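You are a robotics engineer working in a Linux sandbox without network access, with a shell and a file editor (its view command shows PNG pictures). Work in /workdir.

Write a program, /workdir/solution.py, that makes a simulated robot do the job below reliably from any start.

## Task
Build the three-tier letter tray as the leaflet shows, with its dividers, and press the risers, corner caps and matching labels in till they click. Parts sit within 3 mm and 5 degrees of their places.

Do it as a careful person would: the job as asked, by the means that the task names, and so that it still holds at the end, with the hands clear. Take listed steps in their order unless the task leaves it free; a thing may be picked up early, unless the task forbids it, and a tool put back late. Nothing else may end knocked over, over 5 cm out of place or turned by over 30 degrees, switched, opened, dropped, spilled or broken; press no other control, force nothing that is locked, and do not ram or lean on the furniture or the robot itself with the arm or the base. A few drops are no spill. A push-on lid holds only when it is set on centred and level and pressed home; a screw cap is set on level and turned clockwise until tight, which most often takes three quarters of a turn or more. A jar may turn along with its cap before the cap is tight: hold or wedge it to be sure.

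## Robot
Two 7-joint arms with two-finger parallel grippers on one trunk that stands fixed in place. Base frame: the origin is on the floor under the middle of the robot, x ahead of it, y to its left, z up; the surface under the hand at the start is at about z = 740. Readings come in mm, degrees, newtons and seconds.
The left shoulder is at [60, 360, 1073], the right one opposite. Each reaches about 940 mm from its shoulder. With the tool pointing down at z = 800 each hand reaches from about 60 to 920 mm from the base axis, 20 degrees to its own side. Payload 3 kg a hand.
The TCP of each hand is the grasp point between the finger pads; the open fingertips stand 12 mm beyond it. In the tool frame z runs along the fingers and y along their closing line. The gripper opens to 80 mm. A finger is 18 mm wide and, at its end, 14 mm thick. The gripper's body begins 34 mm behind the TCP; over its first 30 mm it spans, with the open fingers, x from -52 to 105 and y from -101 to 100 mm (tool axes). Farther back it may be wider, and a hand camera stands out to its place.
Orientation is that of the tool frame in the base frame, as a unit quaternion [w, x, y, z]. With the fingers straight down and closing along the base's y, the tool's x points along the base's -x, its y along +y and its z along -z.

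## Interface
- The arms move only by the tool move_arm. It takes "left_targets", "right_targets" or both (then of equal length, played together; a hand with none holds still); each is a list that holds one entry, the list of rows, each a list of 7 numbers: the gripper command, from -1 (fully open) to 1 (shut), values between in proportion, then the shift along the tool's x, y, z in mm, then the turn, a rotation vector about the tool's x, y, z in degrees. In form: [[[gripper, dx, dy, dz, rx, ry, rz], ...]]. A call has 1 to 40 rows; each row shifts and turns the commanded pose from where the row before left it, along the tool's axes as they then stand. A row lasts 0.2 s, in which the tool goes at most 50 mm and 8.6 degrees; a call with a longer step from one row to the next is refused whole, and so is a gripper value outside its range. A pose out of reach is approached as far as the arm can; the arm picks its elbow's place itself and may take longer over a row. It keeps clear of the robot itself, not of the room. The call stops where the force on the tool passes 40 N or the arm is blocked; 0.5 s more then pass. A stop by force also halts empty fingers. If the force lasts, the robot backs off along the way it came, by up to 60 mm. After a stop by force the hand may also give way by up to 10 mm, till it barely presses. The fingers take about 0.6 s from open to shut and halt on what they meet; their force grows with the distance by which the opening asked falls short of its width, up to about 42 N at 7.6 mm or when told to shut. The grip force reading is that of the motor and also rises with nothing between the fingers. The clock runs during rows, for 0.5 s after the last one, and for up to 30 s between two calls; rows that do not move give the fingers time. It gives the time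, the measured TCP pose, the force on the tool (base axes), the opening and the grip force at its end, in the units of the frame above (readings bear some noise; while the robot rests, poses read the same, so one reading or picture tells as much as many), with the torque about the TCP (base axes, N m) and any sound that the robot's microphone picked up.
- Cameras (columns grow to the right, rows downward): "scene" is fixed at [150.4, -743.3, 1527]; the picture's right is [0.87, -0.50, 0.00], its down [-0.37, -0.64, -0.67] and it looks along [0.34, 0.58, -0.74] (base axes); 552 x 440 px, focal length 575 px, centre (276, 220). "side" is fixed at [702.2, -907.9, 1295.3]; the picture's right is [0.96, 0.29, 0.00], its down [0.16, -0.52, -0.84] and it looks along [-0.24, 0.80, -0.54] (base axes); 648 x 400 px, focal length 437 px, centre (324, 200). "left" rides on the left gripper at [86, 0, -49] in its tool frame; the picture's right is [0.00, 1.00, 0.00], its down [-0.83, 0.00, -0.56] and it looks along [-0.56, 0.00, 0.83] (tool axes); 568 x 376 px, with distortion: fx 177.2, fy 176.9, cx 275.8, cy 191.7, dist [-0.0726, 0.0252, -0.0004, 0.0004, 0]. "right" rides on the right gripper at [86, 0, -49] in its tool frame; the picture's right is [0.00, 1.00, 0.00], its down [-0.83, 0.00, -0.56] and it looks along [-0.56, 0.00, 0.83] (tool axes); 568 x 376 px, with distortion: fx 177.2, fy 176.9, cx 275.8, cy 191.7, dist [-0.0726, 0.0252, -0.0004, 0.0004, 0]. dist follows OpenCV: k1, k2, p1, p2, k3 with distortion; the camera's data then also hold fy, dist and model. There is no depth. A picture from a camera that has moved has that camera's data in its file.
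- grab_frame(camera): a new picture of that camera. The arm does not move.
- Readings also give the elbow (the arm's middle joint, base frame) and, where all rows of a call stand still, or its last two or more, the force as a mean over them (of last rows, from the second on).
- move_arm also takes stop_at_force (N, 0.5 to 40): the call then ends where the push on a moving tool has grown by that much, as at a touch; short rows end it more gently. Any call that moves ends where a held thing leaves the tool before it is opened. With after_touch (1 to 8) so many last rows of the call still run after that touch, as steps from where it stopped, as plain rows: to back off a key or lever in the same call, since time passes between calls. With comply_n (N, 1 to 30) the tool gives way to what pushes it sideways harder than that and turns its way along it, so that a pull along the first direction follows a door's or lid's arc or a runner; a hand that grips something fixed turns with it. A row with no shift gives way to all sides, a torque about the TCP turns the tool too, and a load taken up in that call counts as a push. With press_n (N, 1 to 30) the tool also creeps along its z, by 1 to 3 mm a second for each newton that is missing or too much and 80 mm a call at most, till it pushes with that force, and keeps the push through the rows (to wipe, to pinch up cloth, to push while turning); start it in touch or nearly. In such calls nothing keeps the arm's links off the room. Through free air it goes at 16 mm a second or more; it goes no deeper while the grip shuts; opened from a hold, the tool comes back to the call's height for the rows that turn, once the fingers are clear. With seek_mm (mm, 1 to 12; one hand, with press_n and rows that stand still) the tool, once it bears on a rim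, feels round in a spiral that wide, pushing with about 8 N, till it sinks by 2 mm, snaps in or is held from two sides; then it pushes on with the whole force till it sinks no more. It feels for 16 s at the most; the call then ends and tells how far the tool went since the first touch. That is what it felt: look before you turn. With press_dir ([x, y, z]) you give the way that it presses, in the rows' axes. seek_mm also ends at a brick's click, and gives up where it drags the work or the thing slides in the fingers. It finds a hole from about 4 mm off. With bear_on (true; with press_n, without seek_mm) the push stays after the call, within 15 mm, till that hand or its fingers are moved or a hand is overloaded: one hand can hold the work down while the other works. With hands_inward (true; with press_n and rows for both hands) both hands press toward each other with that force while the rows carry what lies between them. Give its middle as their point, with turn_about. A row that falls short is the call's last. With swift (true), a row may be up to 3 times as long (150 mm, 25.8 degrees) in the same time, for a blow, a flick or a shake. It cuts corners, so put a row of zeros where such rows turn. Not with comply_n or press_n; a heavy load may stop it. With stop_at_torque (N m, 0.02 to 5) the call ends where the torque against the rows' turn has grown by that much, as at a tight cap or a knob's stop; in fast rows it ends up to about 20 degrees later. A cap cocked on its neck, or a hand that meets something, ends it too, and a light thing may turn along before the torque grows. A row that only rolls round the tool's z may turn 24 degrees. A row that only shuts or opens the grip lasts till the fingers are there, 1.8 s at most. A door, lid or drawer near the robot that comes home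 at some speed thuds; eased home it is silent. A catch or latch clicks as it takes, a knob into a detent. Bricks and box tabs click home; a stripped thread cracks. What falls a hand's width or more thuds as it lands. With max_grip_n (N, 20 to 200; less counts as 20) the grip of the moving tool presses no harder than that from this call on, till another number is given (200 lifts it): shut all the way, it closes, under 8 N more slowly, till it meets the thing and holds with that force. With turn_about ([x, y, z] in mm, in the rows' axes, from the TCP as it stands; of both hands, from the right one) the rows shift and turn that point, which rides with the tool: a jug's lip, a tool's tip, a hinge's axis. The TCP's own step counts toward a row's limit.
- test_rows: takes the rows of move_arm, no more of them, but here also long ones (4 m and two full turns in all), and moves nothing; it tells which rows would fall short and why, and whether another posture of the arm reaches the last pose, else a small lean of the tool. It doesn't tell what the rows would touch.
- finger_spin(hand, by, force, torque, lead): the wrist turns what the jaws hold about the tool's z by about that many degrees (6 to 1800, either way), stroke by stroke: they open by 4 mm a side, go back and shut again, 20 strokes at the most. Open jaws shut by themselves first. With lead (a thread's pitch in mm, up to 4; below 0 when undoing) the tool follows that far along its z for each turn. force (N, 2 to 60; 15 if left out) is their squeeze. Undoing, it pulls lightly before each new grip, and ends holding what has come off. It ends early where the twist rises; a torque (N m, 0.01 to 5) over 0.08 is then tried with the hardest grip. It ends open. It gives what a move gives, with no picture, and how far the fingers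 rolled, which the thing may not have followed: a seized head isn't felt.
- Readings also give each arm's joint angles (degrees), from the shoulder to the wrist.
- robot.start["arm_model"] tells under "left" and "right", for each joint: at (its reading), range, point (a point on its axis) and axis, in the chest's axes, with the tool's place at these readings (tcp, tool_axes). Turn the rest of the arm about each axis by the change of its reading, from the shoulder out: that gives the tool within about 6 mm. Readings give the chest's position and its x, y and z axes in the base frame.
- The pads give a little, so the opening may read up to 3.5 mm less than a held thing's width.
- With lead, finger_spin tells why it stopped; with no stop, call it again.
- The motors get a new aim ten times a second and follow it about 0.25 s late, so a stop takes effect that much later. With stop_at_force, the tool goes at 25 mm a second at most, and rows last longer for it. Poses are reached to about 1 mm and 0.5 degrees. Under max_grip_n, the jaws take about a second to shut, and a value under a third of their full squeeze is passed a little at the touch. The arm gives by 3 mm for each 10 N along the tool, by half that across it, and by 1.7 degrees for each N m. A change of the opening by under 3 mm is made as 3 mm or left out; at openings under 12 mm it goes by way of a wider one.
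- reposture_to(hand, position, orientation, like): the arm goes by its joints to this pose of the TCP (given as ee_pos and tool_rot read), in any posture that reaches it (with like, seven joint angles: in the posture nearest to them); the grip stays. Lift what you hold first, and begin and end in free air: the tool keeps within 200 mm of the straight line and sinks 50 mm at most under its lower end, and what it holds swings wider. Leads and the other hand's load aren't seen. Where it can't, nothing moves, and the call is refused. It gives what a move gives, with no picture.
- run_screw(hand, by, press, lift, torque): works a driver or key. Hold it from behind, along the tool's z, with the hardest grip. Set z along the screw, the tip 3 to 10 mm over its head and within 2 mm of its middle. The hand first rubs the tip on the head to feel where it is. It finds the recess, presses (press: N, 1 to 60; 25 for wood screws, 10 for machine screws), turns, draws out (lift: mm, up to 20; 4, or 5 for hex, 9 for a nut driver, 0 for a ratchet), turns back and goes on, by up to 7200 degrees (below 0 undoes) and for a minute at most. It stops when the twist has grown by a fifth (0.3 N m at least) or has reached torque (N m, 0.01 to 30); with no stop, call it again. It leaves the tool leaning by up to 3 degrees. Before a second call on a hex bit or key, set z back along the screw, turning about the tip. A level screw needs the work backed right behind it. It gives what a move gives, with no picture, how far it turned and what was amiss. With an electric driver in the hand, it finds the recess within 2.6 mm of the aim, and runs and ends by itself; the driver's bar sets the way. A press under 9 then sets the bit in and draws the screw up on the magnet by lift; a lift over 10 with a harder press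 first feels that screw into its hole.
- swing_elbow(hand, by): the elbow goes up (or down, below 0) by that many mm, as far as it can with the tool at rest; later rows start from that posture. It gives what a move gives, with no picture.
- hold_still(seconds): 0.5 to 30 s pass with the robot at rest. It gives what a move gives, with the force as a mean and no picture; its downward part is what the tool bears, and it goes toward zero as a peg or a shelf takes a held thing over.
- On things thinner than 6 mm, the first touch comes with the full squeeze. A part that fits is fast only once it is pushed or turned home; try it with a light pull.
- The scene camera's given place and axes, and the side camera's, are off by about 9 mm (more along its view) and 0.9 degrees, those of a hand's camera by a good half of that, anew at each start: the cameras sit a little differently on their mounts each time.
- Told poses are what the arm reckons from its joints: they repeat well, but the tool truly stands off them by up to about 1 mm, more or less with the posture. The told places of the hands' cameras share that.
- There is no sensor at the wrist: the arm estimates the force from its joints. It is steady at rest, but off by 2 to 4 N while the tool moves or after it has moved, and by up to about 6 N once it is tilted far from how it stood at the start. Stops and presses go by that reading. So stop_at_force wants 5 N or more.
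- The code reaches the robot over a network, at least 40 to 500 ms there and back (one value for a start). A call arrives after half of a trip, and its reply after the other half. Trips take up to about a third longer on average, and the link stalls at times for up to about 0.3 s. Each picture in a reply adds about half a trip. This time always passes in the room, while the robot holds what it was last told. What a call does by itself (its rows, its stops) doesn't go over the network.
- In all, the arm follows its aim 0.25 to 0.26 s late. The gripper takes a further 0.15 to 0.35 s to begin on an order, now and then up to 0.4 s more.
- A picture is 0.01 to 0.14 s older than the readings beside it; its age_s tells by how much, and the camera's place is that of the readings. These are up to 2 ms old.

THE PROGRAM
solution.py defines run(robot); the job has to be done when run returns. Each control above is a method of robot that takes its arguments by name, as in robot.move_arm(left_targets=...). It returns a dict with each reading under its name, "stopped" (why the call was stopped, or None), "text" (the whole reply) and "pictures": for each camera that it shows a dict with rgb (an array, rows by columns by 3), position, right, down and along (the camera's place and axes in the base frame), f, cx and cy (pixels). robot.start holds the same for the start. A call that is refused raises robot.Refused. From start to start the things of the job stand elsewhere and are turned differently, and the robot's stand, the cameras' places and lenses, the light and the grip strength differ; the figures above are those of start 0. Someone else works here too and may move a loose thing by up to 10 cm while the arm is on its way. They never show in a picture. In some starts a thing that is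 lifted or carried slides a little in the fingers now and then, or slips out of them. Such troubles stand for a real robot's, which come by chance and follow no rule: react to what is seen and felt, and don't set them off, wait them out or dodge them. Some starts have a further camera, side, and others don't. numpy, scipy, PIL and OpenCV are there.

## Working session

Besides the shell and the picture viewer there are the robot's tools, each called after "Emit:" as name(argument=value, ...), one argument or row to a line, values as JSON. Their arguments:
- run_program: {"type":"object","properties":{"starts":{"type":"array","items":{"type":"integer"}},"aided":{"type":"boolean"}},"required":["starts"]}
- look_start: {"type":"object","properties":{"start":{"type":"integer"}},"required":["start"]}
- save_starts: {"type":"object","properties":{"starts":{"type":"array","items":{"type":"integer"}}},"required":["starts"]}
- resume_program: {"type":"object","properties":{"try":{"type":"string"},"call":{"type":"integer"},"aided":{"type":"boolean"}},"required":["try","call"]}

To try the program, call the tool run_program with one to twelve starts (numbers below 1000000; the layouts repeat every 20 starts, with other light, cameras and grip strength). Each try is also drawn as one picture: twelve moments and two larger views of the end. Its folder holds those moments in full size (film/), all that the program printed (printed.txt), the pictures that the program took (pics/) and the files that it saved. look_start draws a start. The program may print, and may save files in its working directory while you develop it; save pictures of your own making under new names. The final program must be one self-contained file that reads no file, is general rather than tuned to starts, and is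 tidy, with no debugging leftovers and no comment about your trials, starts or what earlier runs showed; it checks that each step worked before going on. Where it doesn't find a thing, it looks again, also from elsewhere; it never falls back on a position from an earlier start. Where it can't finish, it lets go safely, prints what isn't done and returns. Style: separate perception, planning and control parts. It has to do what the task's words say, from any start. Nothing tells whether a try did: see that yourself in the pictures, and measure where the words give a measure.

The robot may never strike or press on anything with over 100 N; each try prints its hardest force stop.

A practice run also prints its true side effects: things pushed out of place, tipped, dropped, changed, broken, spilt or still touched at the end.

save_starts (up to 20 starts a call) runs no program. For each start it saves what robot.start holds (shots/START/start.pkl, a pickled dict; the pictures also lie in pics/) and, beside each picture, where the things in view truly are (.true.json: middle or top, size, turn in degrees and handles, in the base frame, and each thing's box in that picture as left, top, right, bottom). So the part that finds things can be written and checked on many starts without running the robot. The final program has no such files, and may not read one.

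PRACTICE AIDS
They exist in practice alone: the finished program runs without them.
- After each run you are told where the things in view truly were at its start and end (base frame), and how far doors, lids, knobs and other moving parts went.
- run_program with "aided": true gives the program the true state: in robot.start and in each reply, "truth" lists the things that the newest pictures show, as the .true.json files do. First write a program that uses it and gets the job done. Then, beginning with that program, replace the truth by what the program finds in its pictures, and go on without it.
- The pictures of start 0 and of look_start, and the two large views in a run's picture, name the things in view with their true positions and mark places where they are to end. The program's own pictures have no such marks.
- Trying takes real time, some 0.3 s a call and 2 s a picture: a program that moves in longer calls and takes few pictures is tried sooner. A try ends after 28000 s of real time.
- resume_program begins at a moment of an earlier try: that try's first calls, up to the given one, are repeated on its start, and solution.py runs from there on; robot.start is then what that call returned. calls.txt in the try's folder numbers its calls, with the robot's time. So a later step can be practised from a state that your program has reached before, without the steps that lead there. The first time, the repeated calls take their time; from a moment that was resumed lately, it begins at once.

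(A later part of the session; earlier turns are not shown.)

```bash
cd /workdir && wc -l src/*.py dev/*.py && cat build.sh resume.sh
```

```text
    30 src/00_head.py
   394 src/10_geometry.py
   313 src/20_vision.py
   422 src/30_scene.py
   316 src/40_planning.py
   159 src/50_control.py
   160 src/55_lookout.py
   231 src/60_job.py
    25 dev/e1.py
    33 dev/e2.py
    27 dev/e3.py
    29 dev/e4.py
    29 dev/e5.py
    40 dev/e6.py
    17 dev/e7.py
    30 dev/e8.py
    90 dev/hook.py
    56 dev/lib0.py
   102 dev/lib1.py
    17 dev/s1.py
    20 dev/s2.py
    21 dev/stats.py
  2561 total
#!/bin/bash
cd /workdir; cat src/*.py "$@" > solution.py; cat src/*.py > lib.py
#!/bin/bash
# usage: resume.sh runs/NNN_startS CALL [extra files] : builds solution.py that continues from the saved state
cd /workdir; f=$1/state$(printf %04d $2).pkl; shift; shift
python - "$f" <<'PY' > /tmp/resume_part.py
import sys,base64
print("\nimport base64\n_STATE = pickle.loads(base64.b64decode('%s'))"%base64.b64encode(open(sys.argv[1],'rb').read()).decode())
print("_init3 = Job.__init__\ndef _init4(self, robot):\n    robot.start.setdefault('pictures', {})\n    for s in SIDES: robot.start['pictures'].setdefault(s, {'position': np.zeros(3)})\n    _init3(self, robot); load_state(self, _STATE)\nJob.__init__ = _init4\nLookout.survey = lambda self: None")
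PY
./build.sh dev/hook.py /tmp/resume_part.py "$@"
```

```bash
cd /workdir && cat src/00_head.py src/10_geometry.py src/20_vision.py
```

```text
"""Build the three-tier letter tray in the order of its leaflet.

Lengths are in mm, angles in degrees, forces in newtons. A pose is a 4x4 matrix.

  geometry    poses, and the shapes of the parts and of the hand
  perception  finds the parts in the hand cameras' pictures and fits their edges
  planning    chooses grasps and routes that keep the hand clear of everything
  control     moves the arms and feels for contact
  job         the leaflet's steps, each checked before the next
"""
import collections
import contextlib
import copy
import functools
import itertools

import cv2
import numpy as np
from scipy.ndimage import maximum_filter
from scipy.optimize import minimize
from scipy.spatial.transform import Rotation


class Trouble(Exception):
    """A step did not go as it should have."""


class OutOfReach(Trouble):
    """An arm could not follow its rows."""


# ======================================================================== geometry

UP = np.array([0.0, 0.0, 1.0])
SELF = np.eye(4)
TABLE_Z = 740.0


def pose(xyz=(0, 0, 0), yaw=0.0):
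    c, s = np.cos(np.radians(yaw)), np.sin(np.radians(yaw))
    return np.array([[c, -s, 0, xyz[0]], [s, c, 0, xyz[1]], [0, 0, 1, xyz[2]], [0, 0, 0, 1]])


def pitched(angle):
    return twist([0, 0, 0, 0, angle, 0])


def twist(vector):
    """The pose with this shift (first three) and rotation vector (last three)."""
    matrix = np.eye(4)
    matrix[:3, :3] = Rotation.from_rotvec(np.asarray(vector[3:6], float), degrees=True).as_matrix()
    matrix[:3, 3] = vector[:3]
    return matrix


def untwist(matrix):
    return np.r_[matrix[:3, 3], Rotation.from_matrix(matrix[:3, :3]).as_rotvec(degrees=True)]


def inv(matrix):
    result = np.eye(4)
    result[:3, :3] = matrix[:3, :3].T
    result[:3, 3] = -matrix[:3, :3].T @ matrix[:3, 3]
    return result


def apply(matrix, points):
    return np.asarray(points, float) @ matrix[:3, :3].T + matrix[:3, 3]


def shifted(matrix, offset):
    return pose(offset) @ matrix


def raised(matrix, height):
    return shifted(matrix, height * UP)


def nudged(matrix, vector):
    """Shift a pose and turn it about its own origin, both in the outer axes."""
    result = matrix.copy()
    result[:3, :3] = twist(vector)[:3, :3] @ matrix[:3, :3]
    result[:3, 3] += vector[:3]
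    return result


def difference(a, b):
    """The vector that nudges pose b onto pose a."""
    turn = Rotation.from_matrix(a[:3, :3] @ b[:3, :3].T).as_rotvec(degrees=True)
    return np.r_[a[:3, 3] - b[:3, 3], turn]


def wrap(angle):
    return (angle + 180.0) % 360.0 - 180.0


def yaw_of(matrix):
    return np.degrees(np.arctan2(matrix[1, 0], matrix[0, 0]))


def at_height(matrix, z):
    return raised(matrix, z - matrix[2, 3])


def tilt_of(matrix):
    return np.degrees(np.arccos(np.clip(matrix[2, 2], -1, 1)))


def levelled(matrix, z):
    return pose((*matrix[:2, 3], z), yaw_of(matrix))


def tool_pose(xyz, yaw=0.0, pitch=0.0):
    """A tool that points down. At yaw 0 its camera is on the robot's side; pitch raises the camera."""
    return pose(xyz, yaw) @ pitched(pitch + 180)


def heading(tool):
    """The yaw that a tool would have if it were tipped straight down."""
    return np.degrees(np.arctan2(-tool[1, 0] - tool[0, 1], tool[1, 1] - tool[0, 0]))


def lean(tool):
    """The rotation vector by which a tool is tipped from pointing straight down."""
    axis = np.array([tool[1, 2], -tool[0, 2], 0.0])
    return axis / (norm(axis) + 1e-9) * np.degrees(np.arctan2(norm(axis), -tool[2, 2]))


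def norm(vectors):
    return np.linalg.norm(vectors, axis=-1)


class Edges:
    """Sample points on edges, with their tangents.

    dark points to the side known to be darker (or is zero), twin leads to a close parallel
    edge (or is zero), and weight says how far the edge is to be trusted.
    """

    FIELDS = ("point", "tangent", "dark", "twin", "weight")

    def __init__(self, point, tangent, dark=(0, 0, 0), twin=(0, 0, 0), weight=1.0):
        self.point = np.asarray(point, float).reshape(-1, 3)
        self.tangent, self.dark, self.twin = (
            np.broadcast_to(np.asarray(v, float), self.point.shape) for v in (tangent, dark, twin))
        self.weight = np.broadcast_to(np.asarray(weight, float), len(self.point))

    @staticmethod
    def join(parts):
        return Edges(*(np.concatenate([getattr(p, name) for p in parts]) for name in Edges.FIELDS))

    @staticmethod
    def line(a, b, step=1.5, **kind):
        a, b = np.array(a, float), np.array(b, float)
        count = max(2, int(norm(b - a) / step))
        return Edges(a + (b - a) * ((np.arange(count) + 0.5) / count)[:, None], (b - a) / count, **kind)

    @staticmethod
    def ring(centre, radius, span=(0, 360), hole=False, step=1.0, **kind):
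        arc = np.radians(span[1] - span[0])
        count = max(2, int(np.ceil(arc * radius / step)))
        angle = np.radians(span[0]) + arc * (np.arange(count) + 0.5) / count
        out = np.c_[np.cos(angle), np.sin(angle), np.zeros(count)]
        return Edges(np.array(centre) + radius * out, np.cross(UP, out) * arc * radius / count,
                     dark=-out * hole, **kind)

    def moved(self, matrix):
        turn = matrix[:3, :3].T
        return Edges(apply(matrix, self.point), self.tangent @ turn, self.dark @ turn,
                     self.twin @ turn, self.weight)

    def only(self, keep):
        return Edges(*(getattr(self, name)[keep] for name in Edges.FIELDS))


class Shape:
    """A rigid thing made of boxes and upright cones, with the edges that show in a picture."""

    def __init__(self, boxes=(), cones=(), edges=()):
        self.boxes = np.sort(np.array(boxes, float).reshape(-1, 3, 2), axis=2)   # per axis: from, to
        self.cones = np.array(cones, float).reshape(-1, 6)                        # x, y, z0, z1, r0, r1
        self.edges = Edges.join(edges) if edges else None
        self.wires, self.skin = self._surface()
        self.low, self.high = self.skin.min(0), self.skin.max(0)
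        self.middle = (self.low + self.high) / 2

    def _surface(self, step=5.0):
        """Points along the creases and round sides, and points spread over the whole surface."""
        wires, faces = [], []
        for box in self.boxes:
            axes = [np.linspace(lo, hi, 2 + int((hi - lo) / step)) for lo, hi in box]
            grid = np.stack(np.meshgrid(*axes, indexing="ij"), -1).reshape(-1, 3)
            on_face = (grid[:, :, None] == box).any(2)
            on_grid = (np.round(grid / step) % 3 == 0).any(1)
            wires.append(grid[on_face.sum(1) >= 2])
            faces.append(grid[(on_face.sum(1) == 1) & on_grid])
        for x, y, z0, z1, r0, r1 in self.cones:
            for share in np.linspace(0, 1, 2 + int((z1 - z0) / step)):
                radius = r0 + share * (r1 - r0)
                wires.append(Edges.ring((x, y, z0 + share * (z1 - z0)), radius, step=min(step, radius)).point)
        return np.vstack(wires), np.vstack(wires + faces)

    def edges_from(self, eye):
        return self.edges

    def hides(self, eye, points, margin):
        """Which points this shape, grown by margin, hides from the eye."""
        way = points - eye
        hidden = np.zeros(len(points), bool)
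        with np.errstate(all="ignore"):
            for box in self.boxes:
                t0, t1 = (box[:, 0] - margin - eye) / way, (box[:, 1] + margin - eye) / way
                enter, leave = np.minimum(t0, t1).max(1), np.maximum(t0, t1).min(1)
                hidden |= (enter < leave) & (enter < 1) & (leave > 0)
            for x, y, z0, z1, r0, r1 in self.cones:
                offset, radius = eye[:2] - (x, y), min(r0, r1) + margin
                a, b = (way[:, :2] ** 2).sum(1), way[:, :2] @ offset
                root = np.sqrt(b * b - a * (offset @ offset - radius ** 2))
                t0, t1 = (z0 - margin - eye[2]) / way[:, 2], (z1 + margin - eye[2]) / way[:, 2]
                enter = np.maximum((-b - root) / a, np.minimum(t0, t1))
                leave = np.minimum((-b + root) / a, np.maximum(t0, t1))
                hidden |= (enter < leave) & (enter < 1) & (leave > 0)
        return hidden

    def distance(self, points):
        """How far the nearest of the points is from this shape; below zero if it is inside."""
        nearest = np.inf
        if len(points):
            for box in self.boxes:
                gap = np.maximum(box[:, 0] - points, points - box[:, 1])
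                nearest = min(nearest, (norm(np.maximum(gap, 0)) + np.minimum(gap.max(1), 0)).min())
            for x, y, z0, z1, r0, r1 in self.cones:
                gap = np.c_[norm(points[:, :2] - (x, y)) - max(r0, r1),
                            np.maximum(z0 - points[:, 2], points[:, 2] - z1)]
                nearest = min(nearest, (norm(np.maximum(gap, 0)) + np.minimum(gap.max(1), 0)).min())
        return nearest


class Turned(Shape):
    """A part that is round about its z axis. Its profile lists (z, radius) from the bottom up."""

    def __init__(self, *profile):
        super().__init__(cones=[(0, 0, z0, z1, r0, r1) for (z0, r0), (z1, r1) in zip(profile, profile[1:]) if z1 > z0])
        self.profile = np.array([(profile[0][0], 0), *profile, (profile[-1][0], 0)], float)

    def edges_from(self, eye):
        """Its outline as seen from this point, and its sharp rims."""
        (z, r), (dz, dr) = self.profile.T, np.diff(self.profile, axis=0).T
        toward = np.degrees(np.arctan2(eye[1], eye[0]))
        limit = (dz * r[:-1] + dr * (eye[2] - z[:-1])) / (dz * norm(eye[:2]) + 1e-9)
        facing = np.degrees(np.arccos(np.clip(limit, -1, 1)))        # how far round each face is seen
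        bends = np.diff(np.degrees(np.arctan2(dz, dr)))
        parts = []
        for k, side in itertools.product(range(len(dz)), (-1, 1)):
            if 0 < facing[k] < 180:
                out = pose(yaw=toward + side * facing[k])[:3, 0]
                parts.append(Edges.line(r[k] * out + z[k] * UP, r[k + 1] * out + z[k + 1] * UP, 1.0, weight=0.7))
            if k and bends[k - 1] > 0:
                least, most = sorted(facing[k - 1:k + 1])
                span = toward + side * np.array([least * (bends[k - 1] < 60), most])
                if abs(span[1] - span[0]) > 3:
                    parts.append(Edges.ring(z[k] * UP, r[k], sorted(span), step=0.7))
        return Edges.join(parts)


def outline(xs, ys, z, inside_dark=False, trim=1.0, step=1.5, **kind):
    """The four edges of a level rectangle."""
    edges = []
    for sign, x, y in zip((1, -1), xs, ys):
        edges.append(Edges.line((x, ys[0] + trim, z), (x, ys[1] - trim, z), min(step, 1.0),
                                dark=(sign * inside_dark, 0, 0), **kind))
        edges.append(Edges.line((xs[0] + trim, y, z), (xs[1] - trim, y, z), step,
                                dark=(0, sign * inside_dark, 0), **kind))
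    return edges


def strip(a, b, across, **kind):
    """Both edges of a narrow face whose middle runs from a to b."""
    half = np.array(across, float) / 2
    return [Edges.line(a + s * half, b + s * half, twin=-2 * s * half, **kind) for s in (-1, 1)]


# A tray's origin is under the middle of its floor, and its label pocket is at -y.
TRAY_HEIGHT, TRAY_FLOOR, TEAL_FEET = 30.0, 2.5, 2.0
WALL_X, WALL_Y, WALL = 79.6, 109.3, 2.7
CORNERS = [(-88.0, -98.0), (88.0, -98.0), (-88.0, 98.0), (88.0, 98.0)]
POCKET_Y, POCKET_TOP, POCKET_FLOOR = -115.6, 13.8, 6.0
SLOT_YS, RIB_TOP = (-30.0, 39.8), 27.0
PIN = 8.0
RISER_BODY, RISER_TOP = 42.0, 53.8
CAP_HEAD = 12.0
LABEL_SIZE, DIVIDER_SIZE = (48.0, 5.0, 28.0), (155.0, 3.0, 38.0)
RACK_SIZE, RACK_ROW, RACK_DEPTH = (330.0, 90.0, 14.0), 27.0, 8.0
RACK_HOLES, RACK_LABELS, RACK_DIVIDER = (-125.0, -75.0, -25.0, 25.0, 75.0, 125.0), (-128.0, -49.0), 78.0
LEAFLET_SIZE, LEAFLET_LEAN = (425.0, 300.0), 30.0


def tray_shape(ribbed=False):
    top, half = TRAY_HEIGHT, WALL / 2
    width, length = WALL_X + half, WALL_Y + half
    boxes = [[(-width, width), (-length, length), (0, TRAY_FLOOR)],
             [(-width, width), (WALL_Y - half, length), (0, top)],
             [(-width, width), (-length - 1, half - WALL_Y), (0, POCKET_TOP)],
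             [(-29, 29), (-122, -length), (0, POCKET_TOP)]]
    edges = outline((-24.4, 24.4), (POCKET_Y - 2.8, POCKET_Y + 2.8), POCKET_TOP, inside_dark=True)
    edges += strip((-76, WALL_Y, top), (76, WALL_Y, top), (0, WALL, 0), step=4, weight=0.4)
    edges.append(Edges.line((-26, -121.1, POCKET_TOP), (26, -121.1, POCKET_TOP), 3, weight=0.4))
    for s in (-1, 1):
        edges += strip((s * 31, -WALL_Y, POCKET_TOP), (s * 76, -WALL_Y, POCKET_TOP), (0, WALL, 0), step=4, weight=0.4)
        boxes.append([(s * (WALL_X - half), s * width), (-length, length), (0, top)])
        edges += strip((s * WALL_X, -88, top), (s * WALL_X, 88, top), (WALL, 0, 0), step=4, weight=0.4)
        for y, side in itertools.product(SLOT_YS * ribbed, (-1, 1)):
            boxes.append([(s * 72.3, s * WALL_X), (y + side * 2.1, y + side * 4.65), (0, RIB_TOP)])
    for x, y in CORNERS:
        outward = 0 if x > 0 else 180
        edges.append(Edges.ring((x, y, top), 4.05, hole=True, step=0.8))
        edges.append(Edges.ring((x, y, top), 9.0, (outward - 120, outward + 120)))
    return Shape(boxes, [(x, y, 0, top, 9, 9) for x, y in CORNERS], edges)


def plate_shape(size, panel=()):
    """A label or divider standing on its lower edge, with its length along x. panel is drawn on both faces."""
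    x, y, top = size[0] / 2, size[1] / 2, size[2]
    edges = [edge.moved(twist([0, s * y, 0, 90, 0, 0])) for edge in panel for s in (-1, 1)]
    for z in (0, top):
        edges += strip((1 - x, 0, z), (x - 1, 0, z), (0, 2 * y, 0))
        edges += [Edges.line((s * x, 0.5 - y, z), (s * x, y - 0.5, z), step=0.5) for s in (-1, 1)]
    for s in (-1, 1):
        edges += strip((s * x, 0, 1), (s * x, 0, top - 1), (0, 2 * y, 0), step=1.0)
    return Shape([[(-x, x), (-y, y), (0, top)]], edges=edges)


def rack_shape():
    """The dark block that the small parts stand in; its origin is in the middle of its top."""
    x, y = RACK_SIZE[0] / 2, RACK_SIZE[1] / 2
    edges = outline((-x, x), (-y, y), 0, step=3) + outline((-x, x), (-y, y), -RACK_SIZE[2], True, step=3, weight=0.5)
    return Shape([[(-x, x), (-y, y), (-RACK_SIZE[2], 0)]], edges=edges)


def leaflet_shape():
    """The board on its stand, with z up the board from the middle of its lower edge and x into it."""
    y, top = LEAFLET_SIZE[0] / 2, LEAFLET_SIZE[1]
    edges = [Edges.line((0, -y, 1), (0, y, 1), 5, dark=(0, 0, -1))]
    edges += [Edges.line((0, s * y, 0), (0, s * y, top), 5, dark=(0, s, 0)) for s in (-1, 1)]
    return Shape([[(0, 40), (-y, y), (0, top)]], edges=edges)


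# The hand, in the tool's frame.
PAD_X, PAD_TOP, PAD_TIP, PAD_THICKNESS, FINGER_TIP = 9.64, -4.5, 9.7, 9.2, 12.0
PALM = Shape([[(-24, 24), (-101, 101), (-112, -34)]])
HAND = Shape([PALM.boxes[0], [(-52, -24), (-17, 17), (-81, -42)], [(66, 113), (-22, 22), (-85, -36)],
              [(24, 75), (-6, 6), (-98, -64)], [(0, 68), (0, 90), (-160, -110)]], [(0, 0, -300, -108, 46, 46)])
< truncated lines 353-470 >
...   pixels = pixels.astype(np.float32)
        return cv2.remap(self.image, pixels[..., 0], pixels[..., 1], cv2.INTER_CUBIC, None, cv2.BORDER_REPLICATE)

    def colours(self, points):
        return self.sample(self.project(points)[None])[0]

    def sees(self, points, blockers=(), hand_margin=0.7):
        """Which points lie in the picture, behind neither the hand nor the (shape, pose, margin) given."""
        pixels, eye = self.project(points), self.camera[:3, 3]
        seen = ((pixels > 3) & (pixels < np.array(self.image.shape[1::-1]) - 4)).all(1)
        for shape, where, margin in [(PALM, self.tool, hand_margin), (self.fingers, self.tool, hand_margin), *blockers]:
            if seen.any():
                back = inv(where)
                seen[seen] = ~shape.hides(apply(back, eye), apply(back, points[seen]), margin)
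        return seen

    def edginess(self):
        """For each of eight directions, how clearly an edge runs that way through each pixel (0 to 255)."""
        smooth = cv2.GaussianBlur(self.image, (0, 0), 0.6)
        dx, dy = (cv2.Sobel(smooth, -1, *order, scale=1 / 8) for order in ((1, 0), (0, 1)))
        xx, xy, yy = (dx * dx).sum(2), (dx * dy).sum(2), (dy * dy).sum(2)
        total = xx + yy + max(36.0, 12 * float(np.median(xx + yy)))
        return np.array([np.clip(255 * ((yy - xx) * np.cos(2 * a) - 2 * xy * np.sin(2 * a)) / total, 0, 255)
                         for a in DIRECTIONS], np.uint8)

    def without(self, placed_shapes):
        """A copy of this view whose edginess leaves out the hand and the edges of these shapes."""
        rows, columns = self.image.shape[:2]
        pixels = np.stack(np.meshgrid(np.arange(2.0, columns, 4), np.arange(2.0, rows, 4)), -1)
        boards = [(shape, where, 5) for shape, where in placed_shapes if shape is LEAFLET]
        hidden = ~self.sees(self.on_level(pixels.reshape(-1, 2), TABLE_Z), boards, hand_margin=1.5)
        blank = cv2.resize(hidden.reshape(pixels.shape[:2]).astype(np.uint8), (columns, rows))
        wires = np.vstack([apply(where, shape.wires) for shape, where in placed_shapes])
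        wires = wires[self.sees(wires, [(shape, where, -1) for shape, where in placed_shapes])]
        blank[tuple(np.rint(self.project(wires)).astype(int).T[::-1])] = 1
        other = copy.copy(self)
        other.edginess = self.edginess * (1 - cv2.dilate(blank, np.ones((5, 5))))
        return other

    def edge_grid(self, xs, ys, z):
        """The edginess of a level grid of points, by the direction that an edge has on the table."""
        pixels = self.project(np.stack(np.meshgrid(xs, ys, [z], indexing="ij"), -1)[:, :, 0])
        along_x, along_y = np.gradient(pixels, axis=(0, 1))
        size = np.array(self.image.shape[1::-1])
        inside = ((pixels > 1) & (pixels < size - 2)).all(-1)
        if not inside.any():
            return np.zeros((8, *inside.shape), np.uint8)
        blur = np.ones([1 + 2 * int(np.percentile(norm(along_x[inside]), 80) / 2)] * 2, np.uint8)
        edginess = np.array([cv2.dilate(channel, blur) for channel in self.edginess])
        column, row = np.moveaxis(np.clip(np.rint(pixels), 0, size - 1).astype(int), -1, 0)
        return np.array([edginess[direction_of(np.cos(a) * along_x + np.sin(a) * along_y), row, column] * inside
                         for a in DIRECTIONS])


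def direction_of(vectors):
    return np.rint(np.arctan2(vectors[..., 1], vectors[..., 0]) / DIRECTIONS[1]).astype(int) % 8


class Match:
    """Model edges compared with a picture: how far across each lies the picture's nearest edge."""

    def __init__(self, view, edges, reach):
        self.point = edges.point
        self.pixel = view.project(edges.point)
        slope = np.stack([view.project(edges.point + 0.05 * axis) - self.pixel for axis in np.eye(3)], -1) / 0.05
        along = np.einsum("nij,nj->ni", slope, edges.tangent)
        length = norm(along) + 1e-9
        self.normal = np.c_[along[:, 1], -along[:, 0]] / length[:, None]
        self.slope = np.einsum("ni,nij->nj", self.normal, slope)
        twin_gap = np.abs((self.slope * edges.twin).sum(1))
        blurred = np.where(norm(edges.twin) > 0, np.clip((twin_gap - 1.5) / 2.5, 0.2, 1) ** 2, 1)
        self.share = edges.weight * np.minimum(length, 1.5)
        self.offset, self.contrast = self._search(view, np.sign((self.slope * edges.dark).sum(1)), reach)
        self.weight = self.share * self.contrast ** 2 / (self.contrast ** 2 + 15 ** 2) * (blurred if reach < 3.5 else 1)

    def _search(self, view, dark_side, reach):
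        if not len(self.point):
            return np.zeros(0), np.zeros(0)
        steps = np.arange(-reach - 1.0, reach + 1.01, 0.5)
        line = self.pixel[:, None] + steps[:, None] * self.normal[:, None]
        sideways = self.normal[:, None, ::-1] * (-1, 1)
        profile = sum(view.sample(line + k * sideways) for k in (-0.8, 0, 0.8)) / 3
        change = profile[:, 2:] - profile[:, :-2]
        strength, steps = norm(change), steps[1:-1]
        middle = strength[:, 1:-1]
        peak = (middle >= strength[:, 2:]) & (middle > strength[:, :-2])
        peak &= change[:, 1:-1].sum(2) * dark_side[:, None] <= 0
        merit = peak * np.sqrt(middle) * np.exp(-(steps[1:-1] / reach) ** 2)
        best, rows = merit.argmax(1) + 1, np.arange(len(merit))
        before, at, after = (strength[rows, best + k] for k in (-1, 0, 1))
        offset = steps[best] + 0.25 * (before - after) / np.minimum(before - 2 * at + after, -1e-6)
        found = merit.max(1) > 0
        return offset * found, at * found

    def jacobian(self, frame):
        """Pixels per mm and per degree of the model's motion, along and about the axes of frame."""
        slope = self.slope @ frame[:3, :3]
        return np.c_[slope, np.radians(np.cross(apply(inv(frame), self.point), slope))]

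    @property
    def agreeing(self):
        return (self.share * (np.abs(self.offset) < 0.7) * np.clip(self.contrast / 8 - 0.5, 0, 1)).sum()


def solve_robustly(jacobian, offset, weight, reach, drift, spread):
    """The step that best explains the offsets, given how far each unknown has drifted and may spread."""
    step, prior = np.zeros(len(spread)), 1 / np.asarray(spread, float) ** 2
    for _ in range(6):
        trust = weight / (1 + ((offset - jacobian @ step) / (0.3 * reach)) ** 2) / 0.5 ** 2
        information = jacobian.T @ (jacobian * trust[:, None]) + np.diag(prior)
        step = np.linalg.solve(information, jacobian.T @ (trust * offset) - prior * drift)
    return step, np.linalg.inv(information)


def visible_edges(view, group, others):
    """The edges of the (shape, pose) pairs in group that neither they nor the others hide."""
    eye = view.camera[:3, 3]
    edges = Edges.join([shape.edges_from(apply(inv(where), eye)).moved(where) for shape, where in group])
    blockers = [(s, p, -0.3) for s, p in group] + [(s, p, 1.2) for s, p in others]
    return edges.only(view.sees(edges.point, blockers))


def match_group(view, group, others, reach):
    return Match(view, visible_edges(view, group, others), reach)


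def match_pads(view, reach):
    return Match(view, view.fingers.edges.moved(view.tool), reach)


class Fit:
    """The pose at which a rigid group of shapes best agrees with some views.

    members are (shape, pose in the group); spread is how far the guess may be off, along and
    about its own axes. score is the share of the visible edges that the pictures confirm.
    """

    def __init__(self, members, guess, views, spread, reaches=FINE, others=()):
        self.pose = guess
        for reach in reaches:
            group = [(shape, self.pose @ local) for shape, local in members]
            matches = [match_group(view, group, others, reach) for view in views]
            step, covariance = solve_robustly(
                np.vstack([m.jacobian(self.pose) for m in matches]),
                np.concatenate([m.offset for m in matches]), np.concatenate([m.weight for m in matches]),
                reach, untwist(inv(guess) @ self.pose), spread)
            self.pose = self.pose @ twist(step)
        self.matches = matches
        self.support = sum(m.agreeing for m in matches)
        self.score = self.support / max(sum(m.share.sum() for m in matches), 1.0)
        self.merit = self.score * self.support / (self.support + 20)
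        self.error = np.sqrt(np.diag(covariance))


def sweep(templates, guess, reach, turn, cell, count):
    """Slide and turn level edges over the table; give the poses at which the pictures show them best.

    templates are (edges as they lie at guess, the views to look in).
    """
    steps = np.ceil(np.broadcast_to(reach, 2) / cell).astype(int)
    radius = max(norm(edges.point[:, :2] - guess[:2, 3]).max(initial=cell) for edges, _ in templates)
    yaws = np.linspace(-turn, turn, 1 + 2 * int(np.ceil(np.radians(turn) * radius / cell)))
    scores = np.zeros((len(yaws), *(2 * steps + 1)), np.float32)
    for edges, views in templates:
        heights = np.rint(edges.point[:, 2] / (3 * cell))
        for height in np.unique(heights):
            layer = edges.only(heights == height)
            turned = [layer.moved(nudged(guess, [0, 0, 0, 0, 0, yaw]) @ inv(guess)) for yaw in yaws]
            cells = np.rint((np.array([t.point[:, :2] for t in turned]) - guess[:2, 3]) / cell).astype(int)
            low, high = cells.min((0, 1)), cells.max((0, 1))
            xs, ys = (guess[k, 3] + cell * np.arange(low[k] - steps[k], high[k] + steps[k] + 1) for k in (0, 1))
            grid = np.max([view.edge_grid(xs, ys, layer.point[:, 2].mean()) for view in views], axis=0)
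            windows = np.lib.stride_tricks.sliding_window_view(grid, scores.shape[1:], axis=(1, 2))
            for score, t, (i, j) in zip(scores, turned, np.moveaxis(cells - low, 2, 1)):
                score += np.einsum("n,nij->ij", layer.weight.astype(np.float32), windows[direction_of(t.tangent), i, j])
    return [nudged(guess, [*((peak[1:] - steps) * cell), 0, 0, 0, yaws[peak[0]]])
            for peak in highest_peaks(scores, count)]


def best_shifts(sightings, reach, cell, count=1):
    """The shifts at which the pictures show some edges best.

    sightings are (view, edges, frame); shifts and their reach go along the axes of each frame.
    """
    axes = [cell * np.arange(-np.ceil(r / cell), np.ceil(r / cell) + 1) for r in reach]
    shifts = np.stack(np.meshgrid(*axes, indexing="ij"), -1)
    scores = np.zeros(shifts.shape[:3])
    for view, edges, frame in sightings:
        edginess = np.array([cv2.blur(cv2.dilate(channel, np.ones((3, 3))), (3, 3)) for channel in view.edginess])
        directions = direction_of(view.project(edges.point + 0.1 * edges.tangent) - view.project(edges.point))
        for point, direction, weight in zip(edges.point, directions, edges.weight):
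            pixels = np.rint(view.project(point + shifts @ frame[:3, :3].T)).astype(int)
            column, row = np.moveaxis(np.clip(pixels, 0, np.array(edginess.shape[:0:-1]) - 1), -1, 0)
            scores += weight * edginess[direction, row, column]
    return shifts[tuple(highest_peaks(scores, count).T)]


def highest_peaks(scores, count):
    peaks = np.argwhere(scores == maximum_filter(scores, 5, mode="nearest"))
    return peaks[np.argsort(-scores[tuple(peaks.T)])[:count]]


def level_edges(edges, most):
    """At most so many of the edges that run level."""
    level = np.flatnonzero(np.abs(edges.tangent[:, 2]) < 0.2 * norm(edges.tangent))
    return edges.only(level[::1 + len(level) // most])


def locate(members, guess, views, reach, turn, spread, others=()):
    """The best fit of a group that stands within reach mm and turn degrees of the guess."""
    group = [(shape, guess @ local) for shape, local in members]
    templates = [(level_edges(visible_edges(view, group, others), 200), [view]) for view in views]
    distance = min(norm(view.camera[:3, 3] - e.point).min(initial=400) for (e, _), view in zip(templates, views))
    cell = max(distance / 130, reach / 12)
    guesses = sweep(templates, guess, reach, turn, cell, 4) + [guess]
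    return max((Fit(members, g, views, spread, FINE, others) for g in guesses), key=lambda fit: fit.merit)


def find_mount(views):
    """Where a camera roughly sits on its tool, from how its finger pads show."""
    pads = [(v, v.fingers.edges.only(slice(None, None, 3)).moved(v.tool), v.tool) for v in views]
    shift = best_shifts(pads, (21, 18, 21), 1.5)[0]
    for view in views:
        view.mount = shifted(view.mount, -shift)
    return calibrate(views, [])


def calibrate(views, sightings):
    """Where a camera sits on its tool, from its own finger pads and from trays seen from several sides.

    sightings are (tray, its views). The trays' poses are refined along with the camera's.
    """
    guesses = [tray.pose for tray, _ in sightings]
    told = [view.tool for view in views]
    correction = views[0].mount @ inv(NOMINAL_MOUNT)
    count = 6 * (1 + len(sightings) + len(views))
    spread = np.r_[[5, 5, 5, 1, 1, 1], [20, 20, 3, 0.1, 0.1, 5] * len(sightings), ([0.3] * 3 + [0.06] * 3) * len(views)]
    for reach in (5, 4, 3, 2, 2, 1.5, 1.5, 1.5):
        blocks = []
        for view in views:
            match = match_pads(view, min(reach, 3))
            blocks.append((match, {0: -match.jacobian(view.tool)}))
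        for index, (tray, tray_views) in enumerate(sightings):
            for view in tray_views:
                match = match_group(view, [(tray.shape, tray.pose)], (), reach)
                moved = -match.jacobian(view.tool)
                blocks.append((match, {0: moved, 1 + index: match.jacobian(tray.pose),
                                       1 + len(sightings) + views.index(view): moved}))
        rows = []
        for match, columns in blocks:
            rows.append(np.zeros((len(match.offset), count)))
            for index, block in columns.items():
                rows[-1][:, 6 * index:6 * index + 6] = block
        drift = np.concatenate([untwist(correction)]
                               + [untwist(inv(g) @ tray.pose) for g, (tray, _) in zip(guesses, sightings)]
                               + [untwist(inv(t) @ view.tool) for t, view in zip(told, views)])
        step, _ = solve_robustly(np.vstack(rows), np.concatenate([m.offset for m, _ in blocks]),
                                 np.concatenate([m.weight for m, _ in blocks]), reach, drift, spread)
        steps = [twist(s) for s in step.reshape(-1, 6)]
        correction = steps[0] @ correction
        for (tray, _), move in zip(sightings, steps[1:]):
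            tray.pose = tray.pose @ move
        for view, move in zip(views, steps[1 + len(sightings):]):
            view.tool, view.mount = view.tool @ move, correction @ NOMINAL_MOUNT
    pads = [match_pads(view, 1.5) for view in views]
    return correction @ NOMINAL_MOUNT, sum(m.agreeing for m in pads) / sum(m.share.sum() for m in pads)
```

```bash
cd /workdir && sed -n 320,400p src/10_geometry.py; sed -n 1,48p src/20_vision.py
```

```text
PALM = Shape([[(-24, 24), (-101, 101), (-112, -34)]])
HAND = Shape([PALM.boxes[0], [(-52, -24), (-17, 17), (-81, -42)], [(66, 113), (-22, 22), (-85, -36)],
              [(24, 75), (-6, 6), (-98, -64)], [(0, 68), (0, 90), (-160, -110)]], [(0, 0, -300, -108, 46, 46)])
WRIST = Shape([[(-50, 150), (-90, 90), (-290, -150)]])      # with x toward the shoulder


@functools.lru_cache(maxsize=None)
def fingers(opening):
    """Both fingers at this opening. Their edges are those of the pads."""
    boxes, edges = [], []
    for s in (-1, 1):
        for x, (y0, y1), zs in ((9.6, (0, 14.5), (-6, FINGER_TIP)), (10, (8, 20), (-13, -6)),
                                (11, (12, 26), (-22, -13)), (12, (10, 26.5), (-34, -22))):
            boxes.append([(-x, x), (s * (opening / 2 + y0), s * (opening / 2 + y1)), zs])
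        inner, outer = s * (opening / 2 + 1.5), s * (opening / 2 + PAD_THICKNESS)
        edges += [Edges.line((PAD_X, inner, PAD_TIP), (PAD_X, outer - s, PAD_TIP), 0.7, dark=(0, 0, -1)),
                  Edges.line((-PAD_X, inner, PAD_TOP), (-PAD_X, outer - s, PAD_TOP), 0.7, dark=(1, 0, 0)),
                  Edges.line((PAD_X, outer, PAD_TOP + 1), (PAD_X, outer, PAD_TIP - 1), 1.0, dark=(0, -s, 0)),
                  Edges.line((PAD_X - 2, outer, PAD_TOP), (1 - PAD_X, outer, PAD_TOP), 1.5, dark=(0, -s, 0))]
    return Shape(boxes, edges=edges)


TRAY, RIBBED_TRAY = tray_shape(), tray_shape(ribbed=True)
RACK, LEAFLET = rack_shape(), leaflet_shape()
# A riser's or a cap's origin is in the middle of the shoulder over its lower pin.
LOWER_PIN = [(-PIN, 2.8), (2 - PIN, 3.9), (0, 3.9)]
RISER = Turned(*LOWER_PIN, (0, 7), (RISER_BODY, 7), (RISER_BODY, 3.7), (RISER_TOP - 5, 3.7), (RISER_TOP, 1.5))
CAP = Turned(*LOWER_PIN, (0, 9), (CAP_HEAD - 3, 9), (CAP_HEAD - 0.9, 8.1), (CAP_HEAD, 5.9))
LABEL = plate_shape(LABEL_SIZE, outline((-20.5, 20.5), (10.5, 25.6), 0, weight=0.4))
DIVIDER = plate_shape(DIVIDER_SIZE)
TRAYS = (TRAY, RIBBED_TRAY)


def lowest(shape, where):
    return apply(where, shape.wires)[:, 2].min()


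def resting(shape, turned, xy, floor):
    """The pose of a shape that is turned like this, has its middle over xy and touches the height floor."""
    where = shifted(turned, (*(xy - apply(turned, shape.middle)[:2]), 0))
    return raised(where, floor - lowest(shape, where))


class Thing:
    """Something on the table. Its pose is kept relative to whatever it stands in or is held by."""

    def __init__(self, name, shape, local, parent=None):
        self.name, self.shape, self.local, self.parent = name, shape, local, parent
        self.fitted = False             # it is in its place in the letter tray
        self.sure = True                # it has not moved since it was last seen
        self.row = None                 # of a rack: the y of its holes

    @property
    def pose(self):
        return self.local if self.parent is None else self.parent.pose @ self.local

    @pose.setter
    def pose(self, value):
        self.local = value if self.parent is None else inv(self.parent.pose) @ value

    @property
    def middle(self):
        return apply(self.pose, self.shape.middle)

    @property
    def root(self):
        return self.parent.root if isinstance(self.parent, Thing) else self

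    def attach(self, parent, local=None):
        world = self.pose
        self.parent = parent
        if local is None:
            self.pose = world
        else:
            self.local = local

# ====================================================================== perception

NOMINAL_MOUNT = np.array([[0, -0.8268, -0.5625, 86.0], [1, 0, 0, 0], [0, -0.5625, 0.8268, -48.3], [0, 0, 0, 1]])
DIRECTIONS = np.radians(np.arange(8) * 22.5)
COARSE, FINE = (8, 6, 4, 3, 2, 1.5, 1.5), (3, 2, 1.5, 1.5)


class View:
    """One picture of a hand's camera. mount is where that camera really sits on the tool."""

    def __init__(self, picture, opening, mount=NOMINAL_MOUNT, offset=(0, 0, 0)):
        told = np.eye(4)
        told[:3, :3] = Rotation.from_matrix(np.c_[picture["right"], picture["down"], picture["along"]]).as_matrix()
        told[:3, 3] = np.array(picture["position"]) - offset
        self.tool = told @ inv(NOMINAL_MOUNT)
        self.mount, self.fingers = mount, fingers(round(opening, 1))
        self.image = np.asarray(picture["rgb"], np.float32)
        self.focal = np.array([picture["f"], picture.get("fy", picture["f"])])
        self.centre = np.array([picture["cx"], picture["cy"]]) - 0.5
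        self.lens = np.array(picture.get("dist", np.zeros(5)), float)

    @property
    def camera(self):
        return self.tool @ self.mount

    def project(self, points):
        local = apply(inv(self.camera), points)
        depth = np.maximum(local[..., 2], 0.3 * norm(local[..., :2]) + 1e-6)
        x, y = local[..., 0] / depth, local[..., 1] / depth
        k1, k2, p1, p2, k3 = self.lens
        r2 = x * x + y * y
        scale = 1 + r2 * (k1 + r2 * (k2 + r2 * k3))
        return np.stack([x * scale + 2 * p1 * x * y + p2 * (r2 + 2 * x * x),
                         y * scale + p1 * (r2 + 2 * y * y) + 2 * p2 * x * y], -1) * self.focal + self.centre

    def on_level(self, pixels, z):
        """Where the rays of these pixels meet the height z."""
        if not len(pixels):
            return np.zeros((0, 3))
        flat = cv2.undistortPoints(((pixels - self.centre) / self.focal)[:, None], np.eye(3), self.lens)[:, 0]
        rays = np.c_[flat, np.ones(len(flat))] @ self.camera[:3, :3].T
        return self.camera[:3, 3] + rays * (z - self.camera[2, 3]) / np.minimum(rays[:, 2:], -1e-3)

    def sample(self, pixels):
        pixels = pixels.astype(np.float32)
        return cv2.remap(self.image, pixels[..., 0], pixels[..., 1], cv2.INTER_CUBIC, None, cv2.BORDER_REPLICATE)
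```

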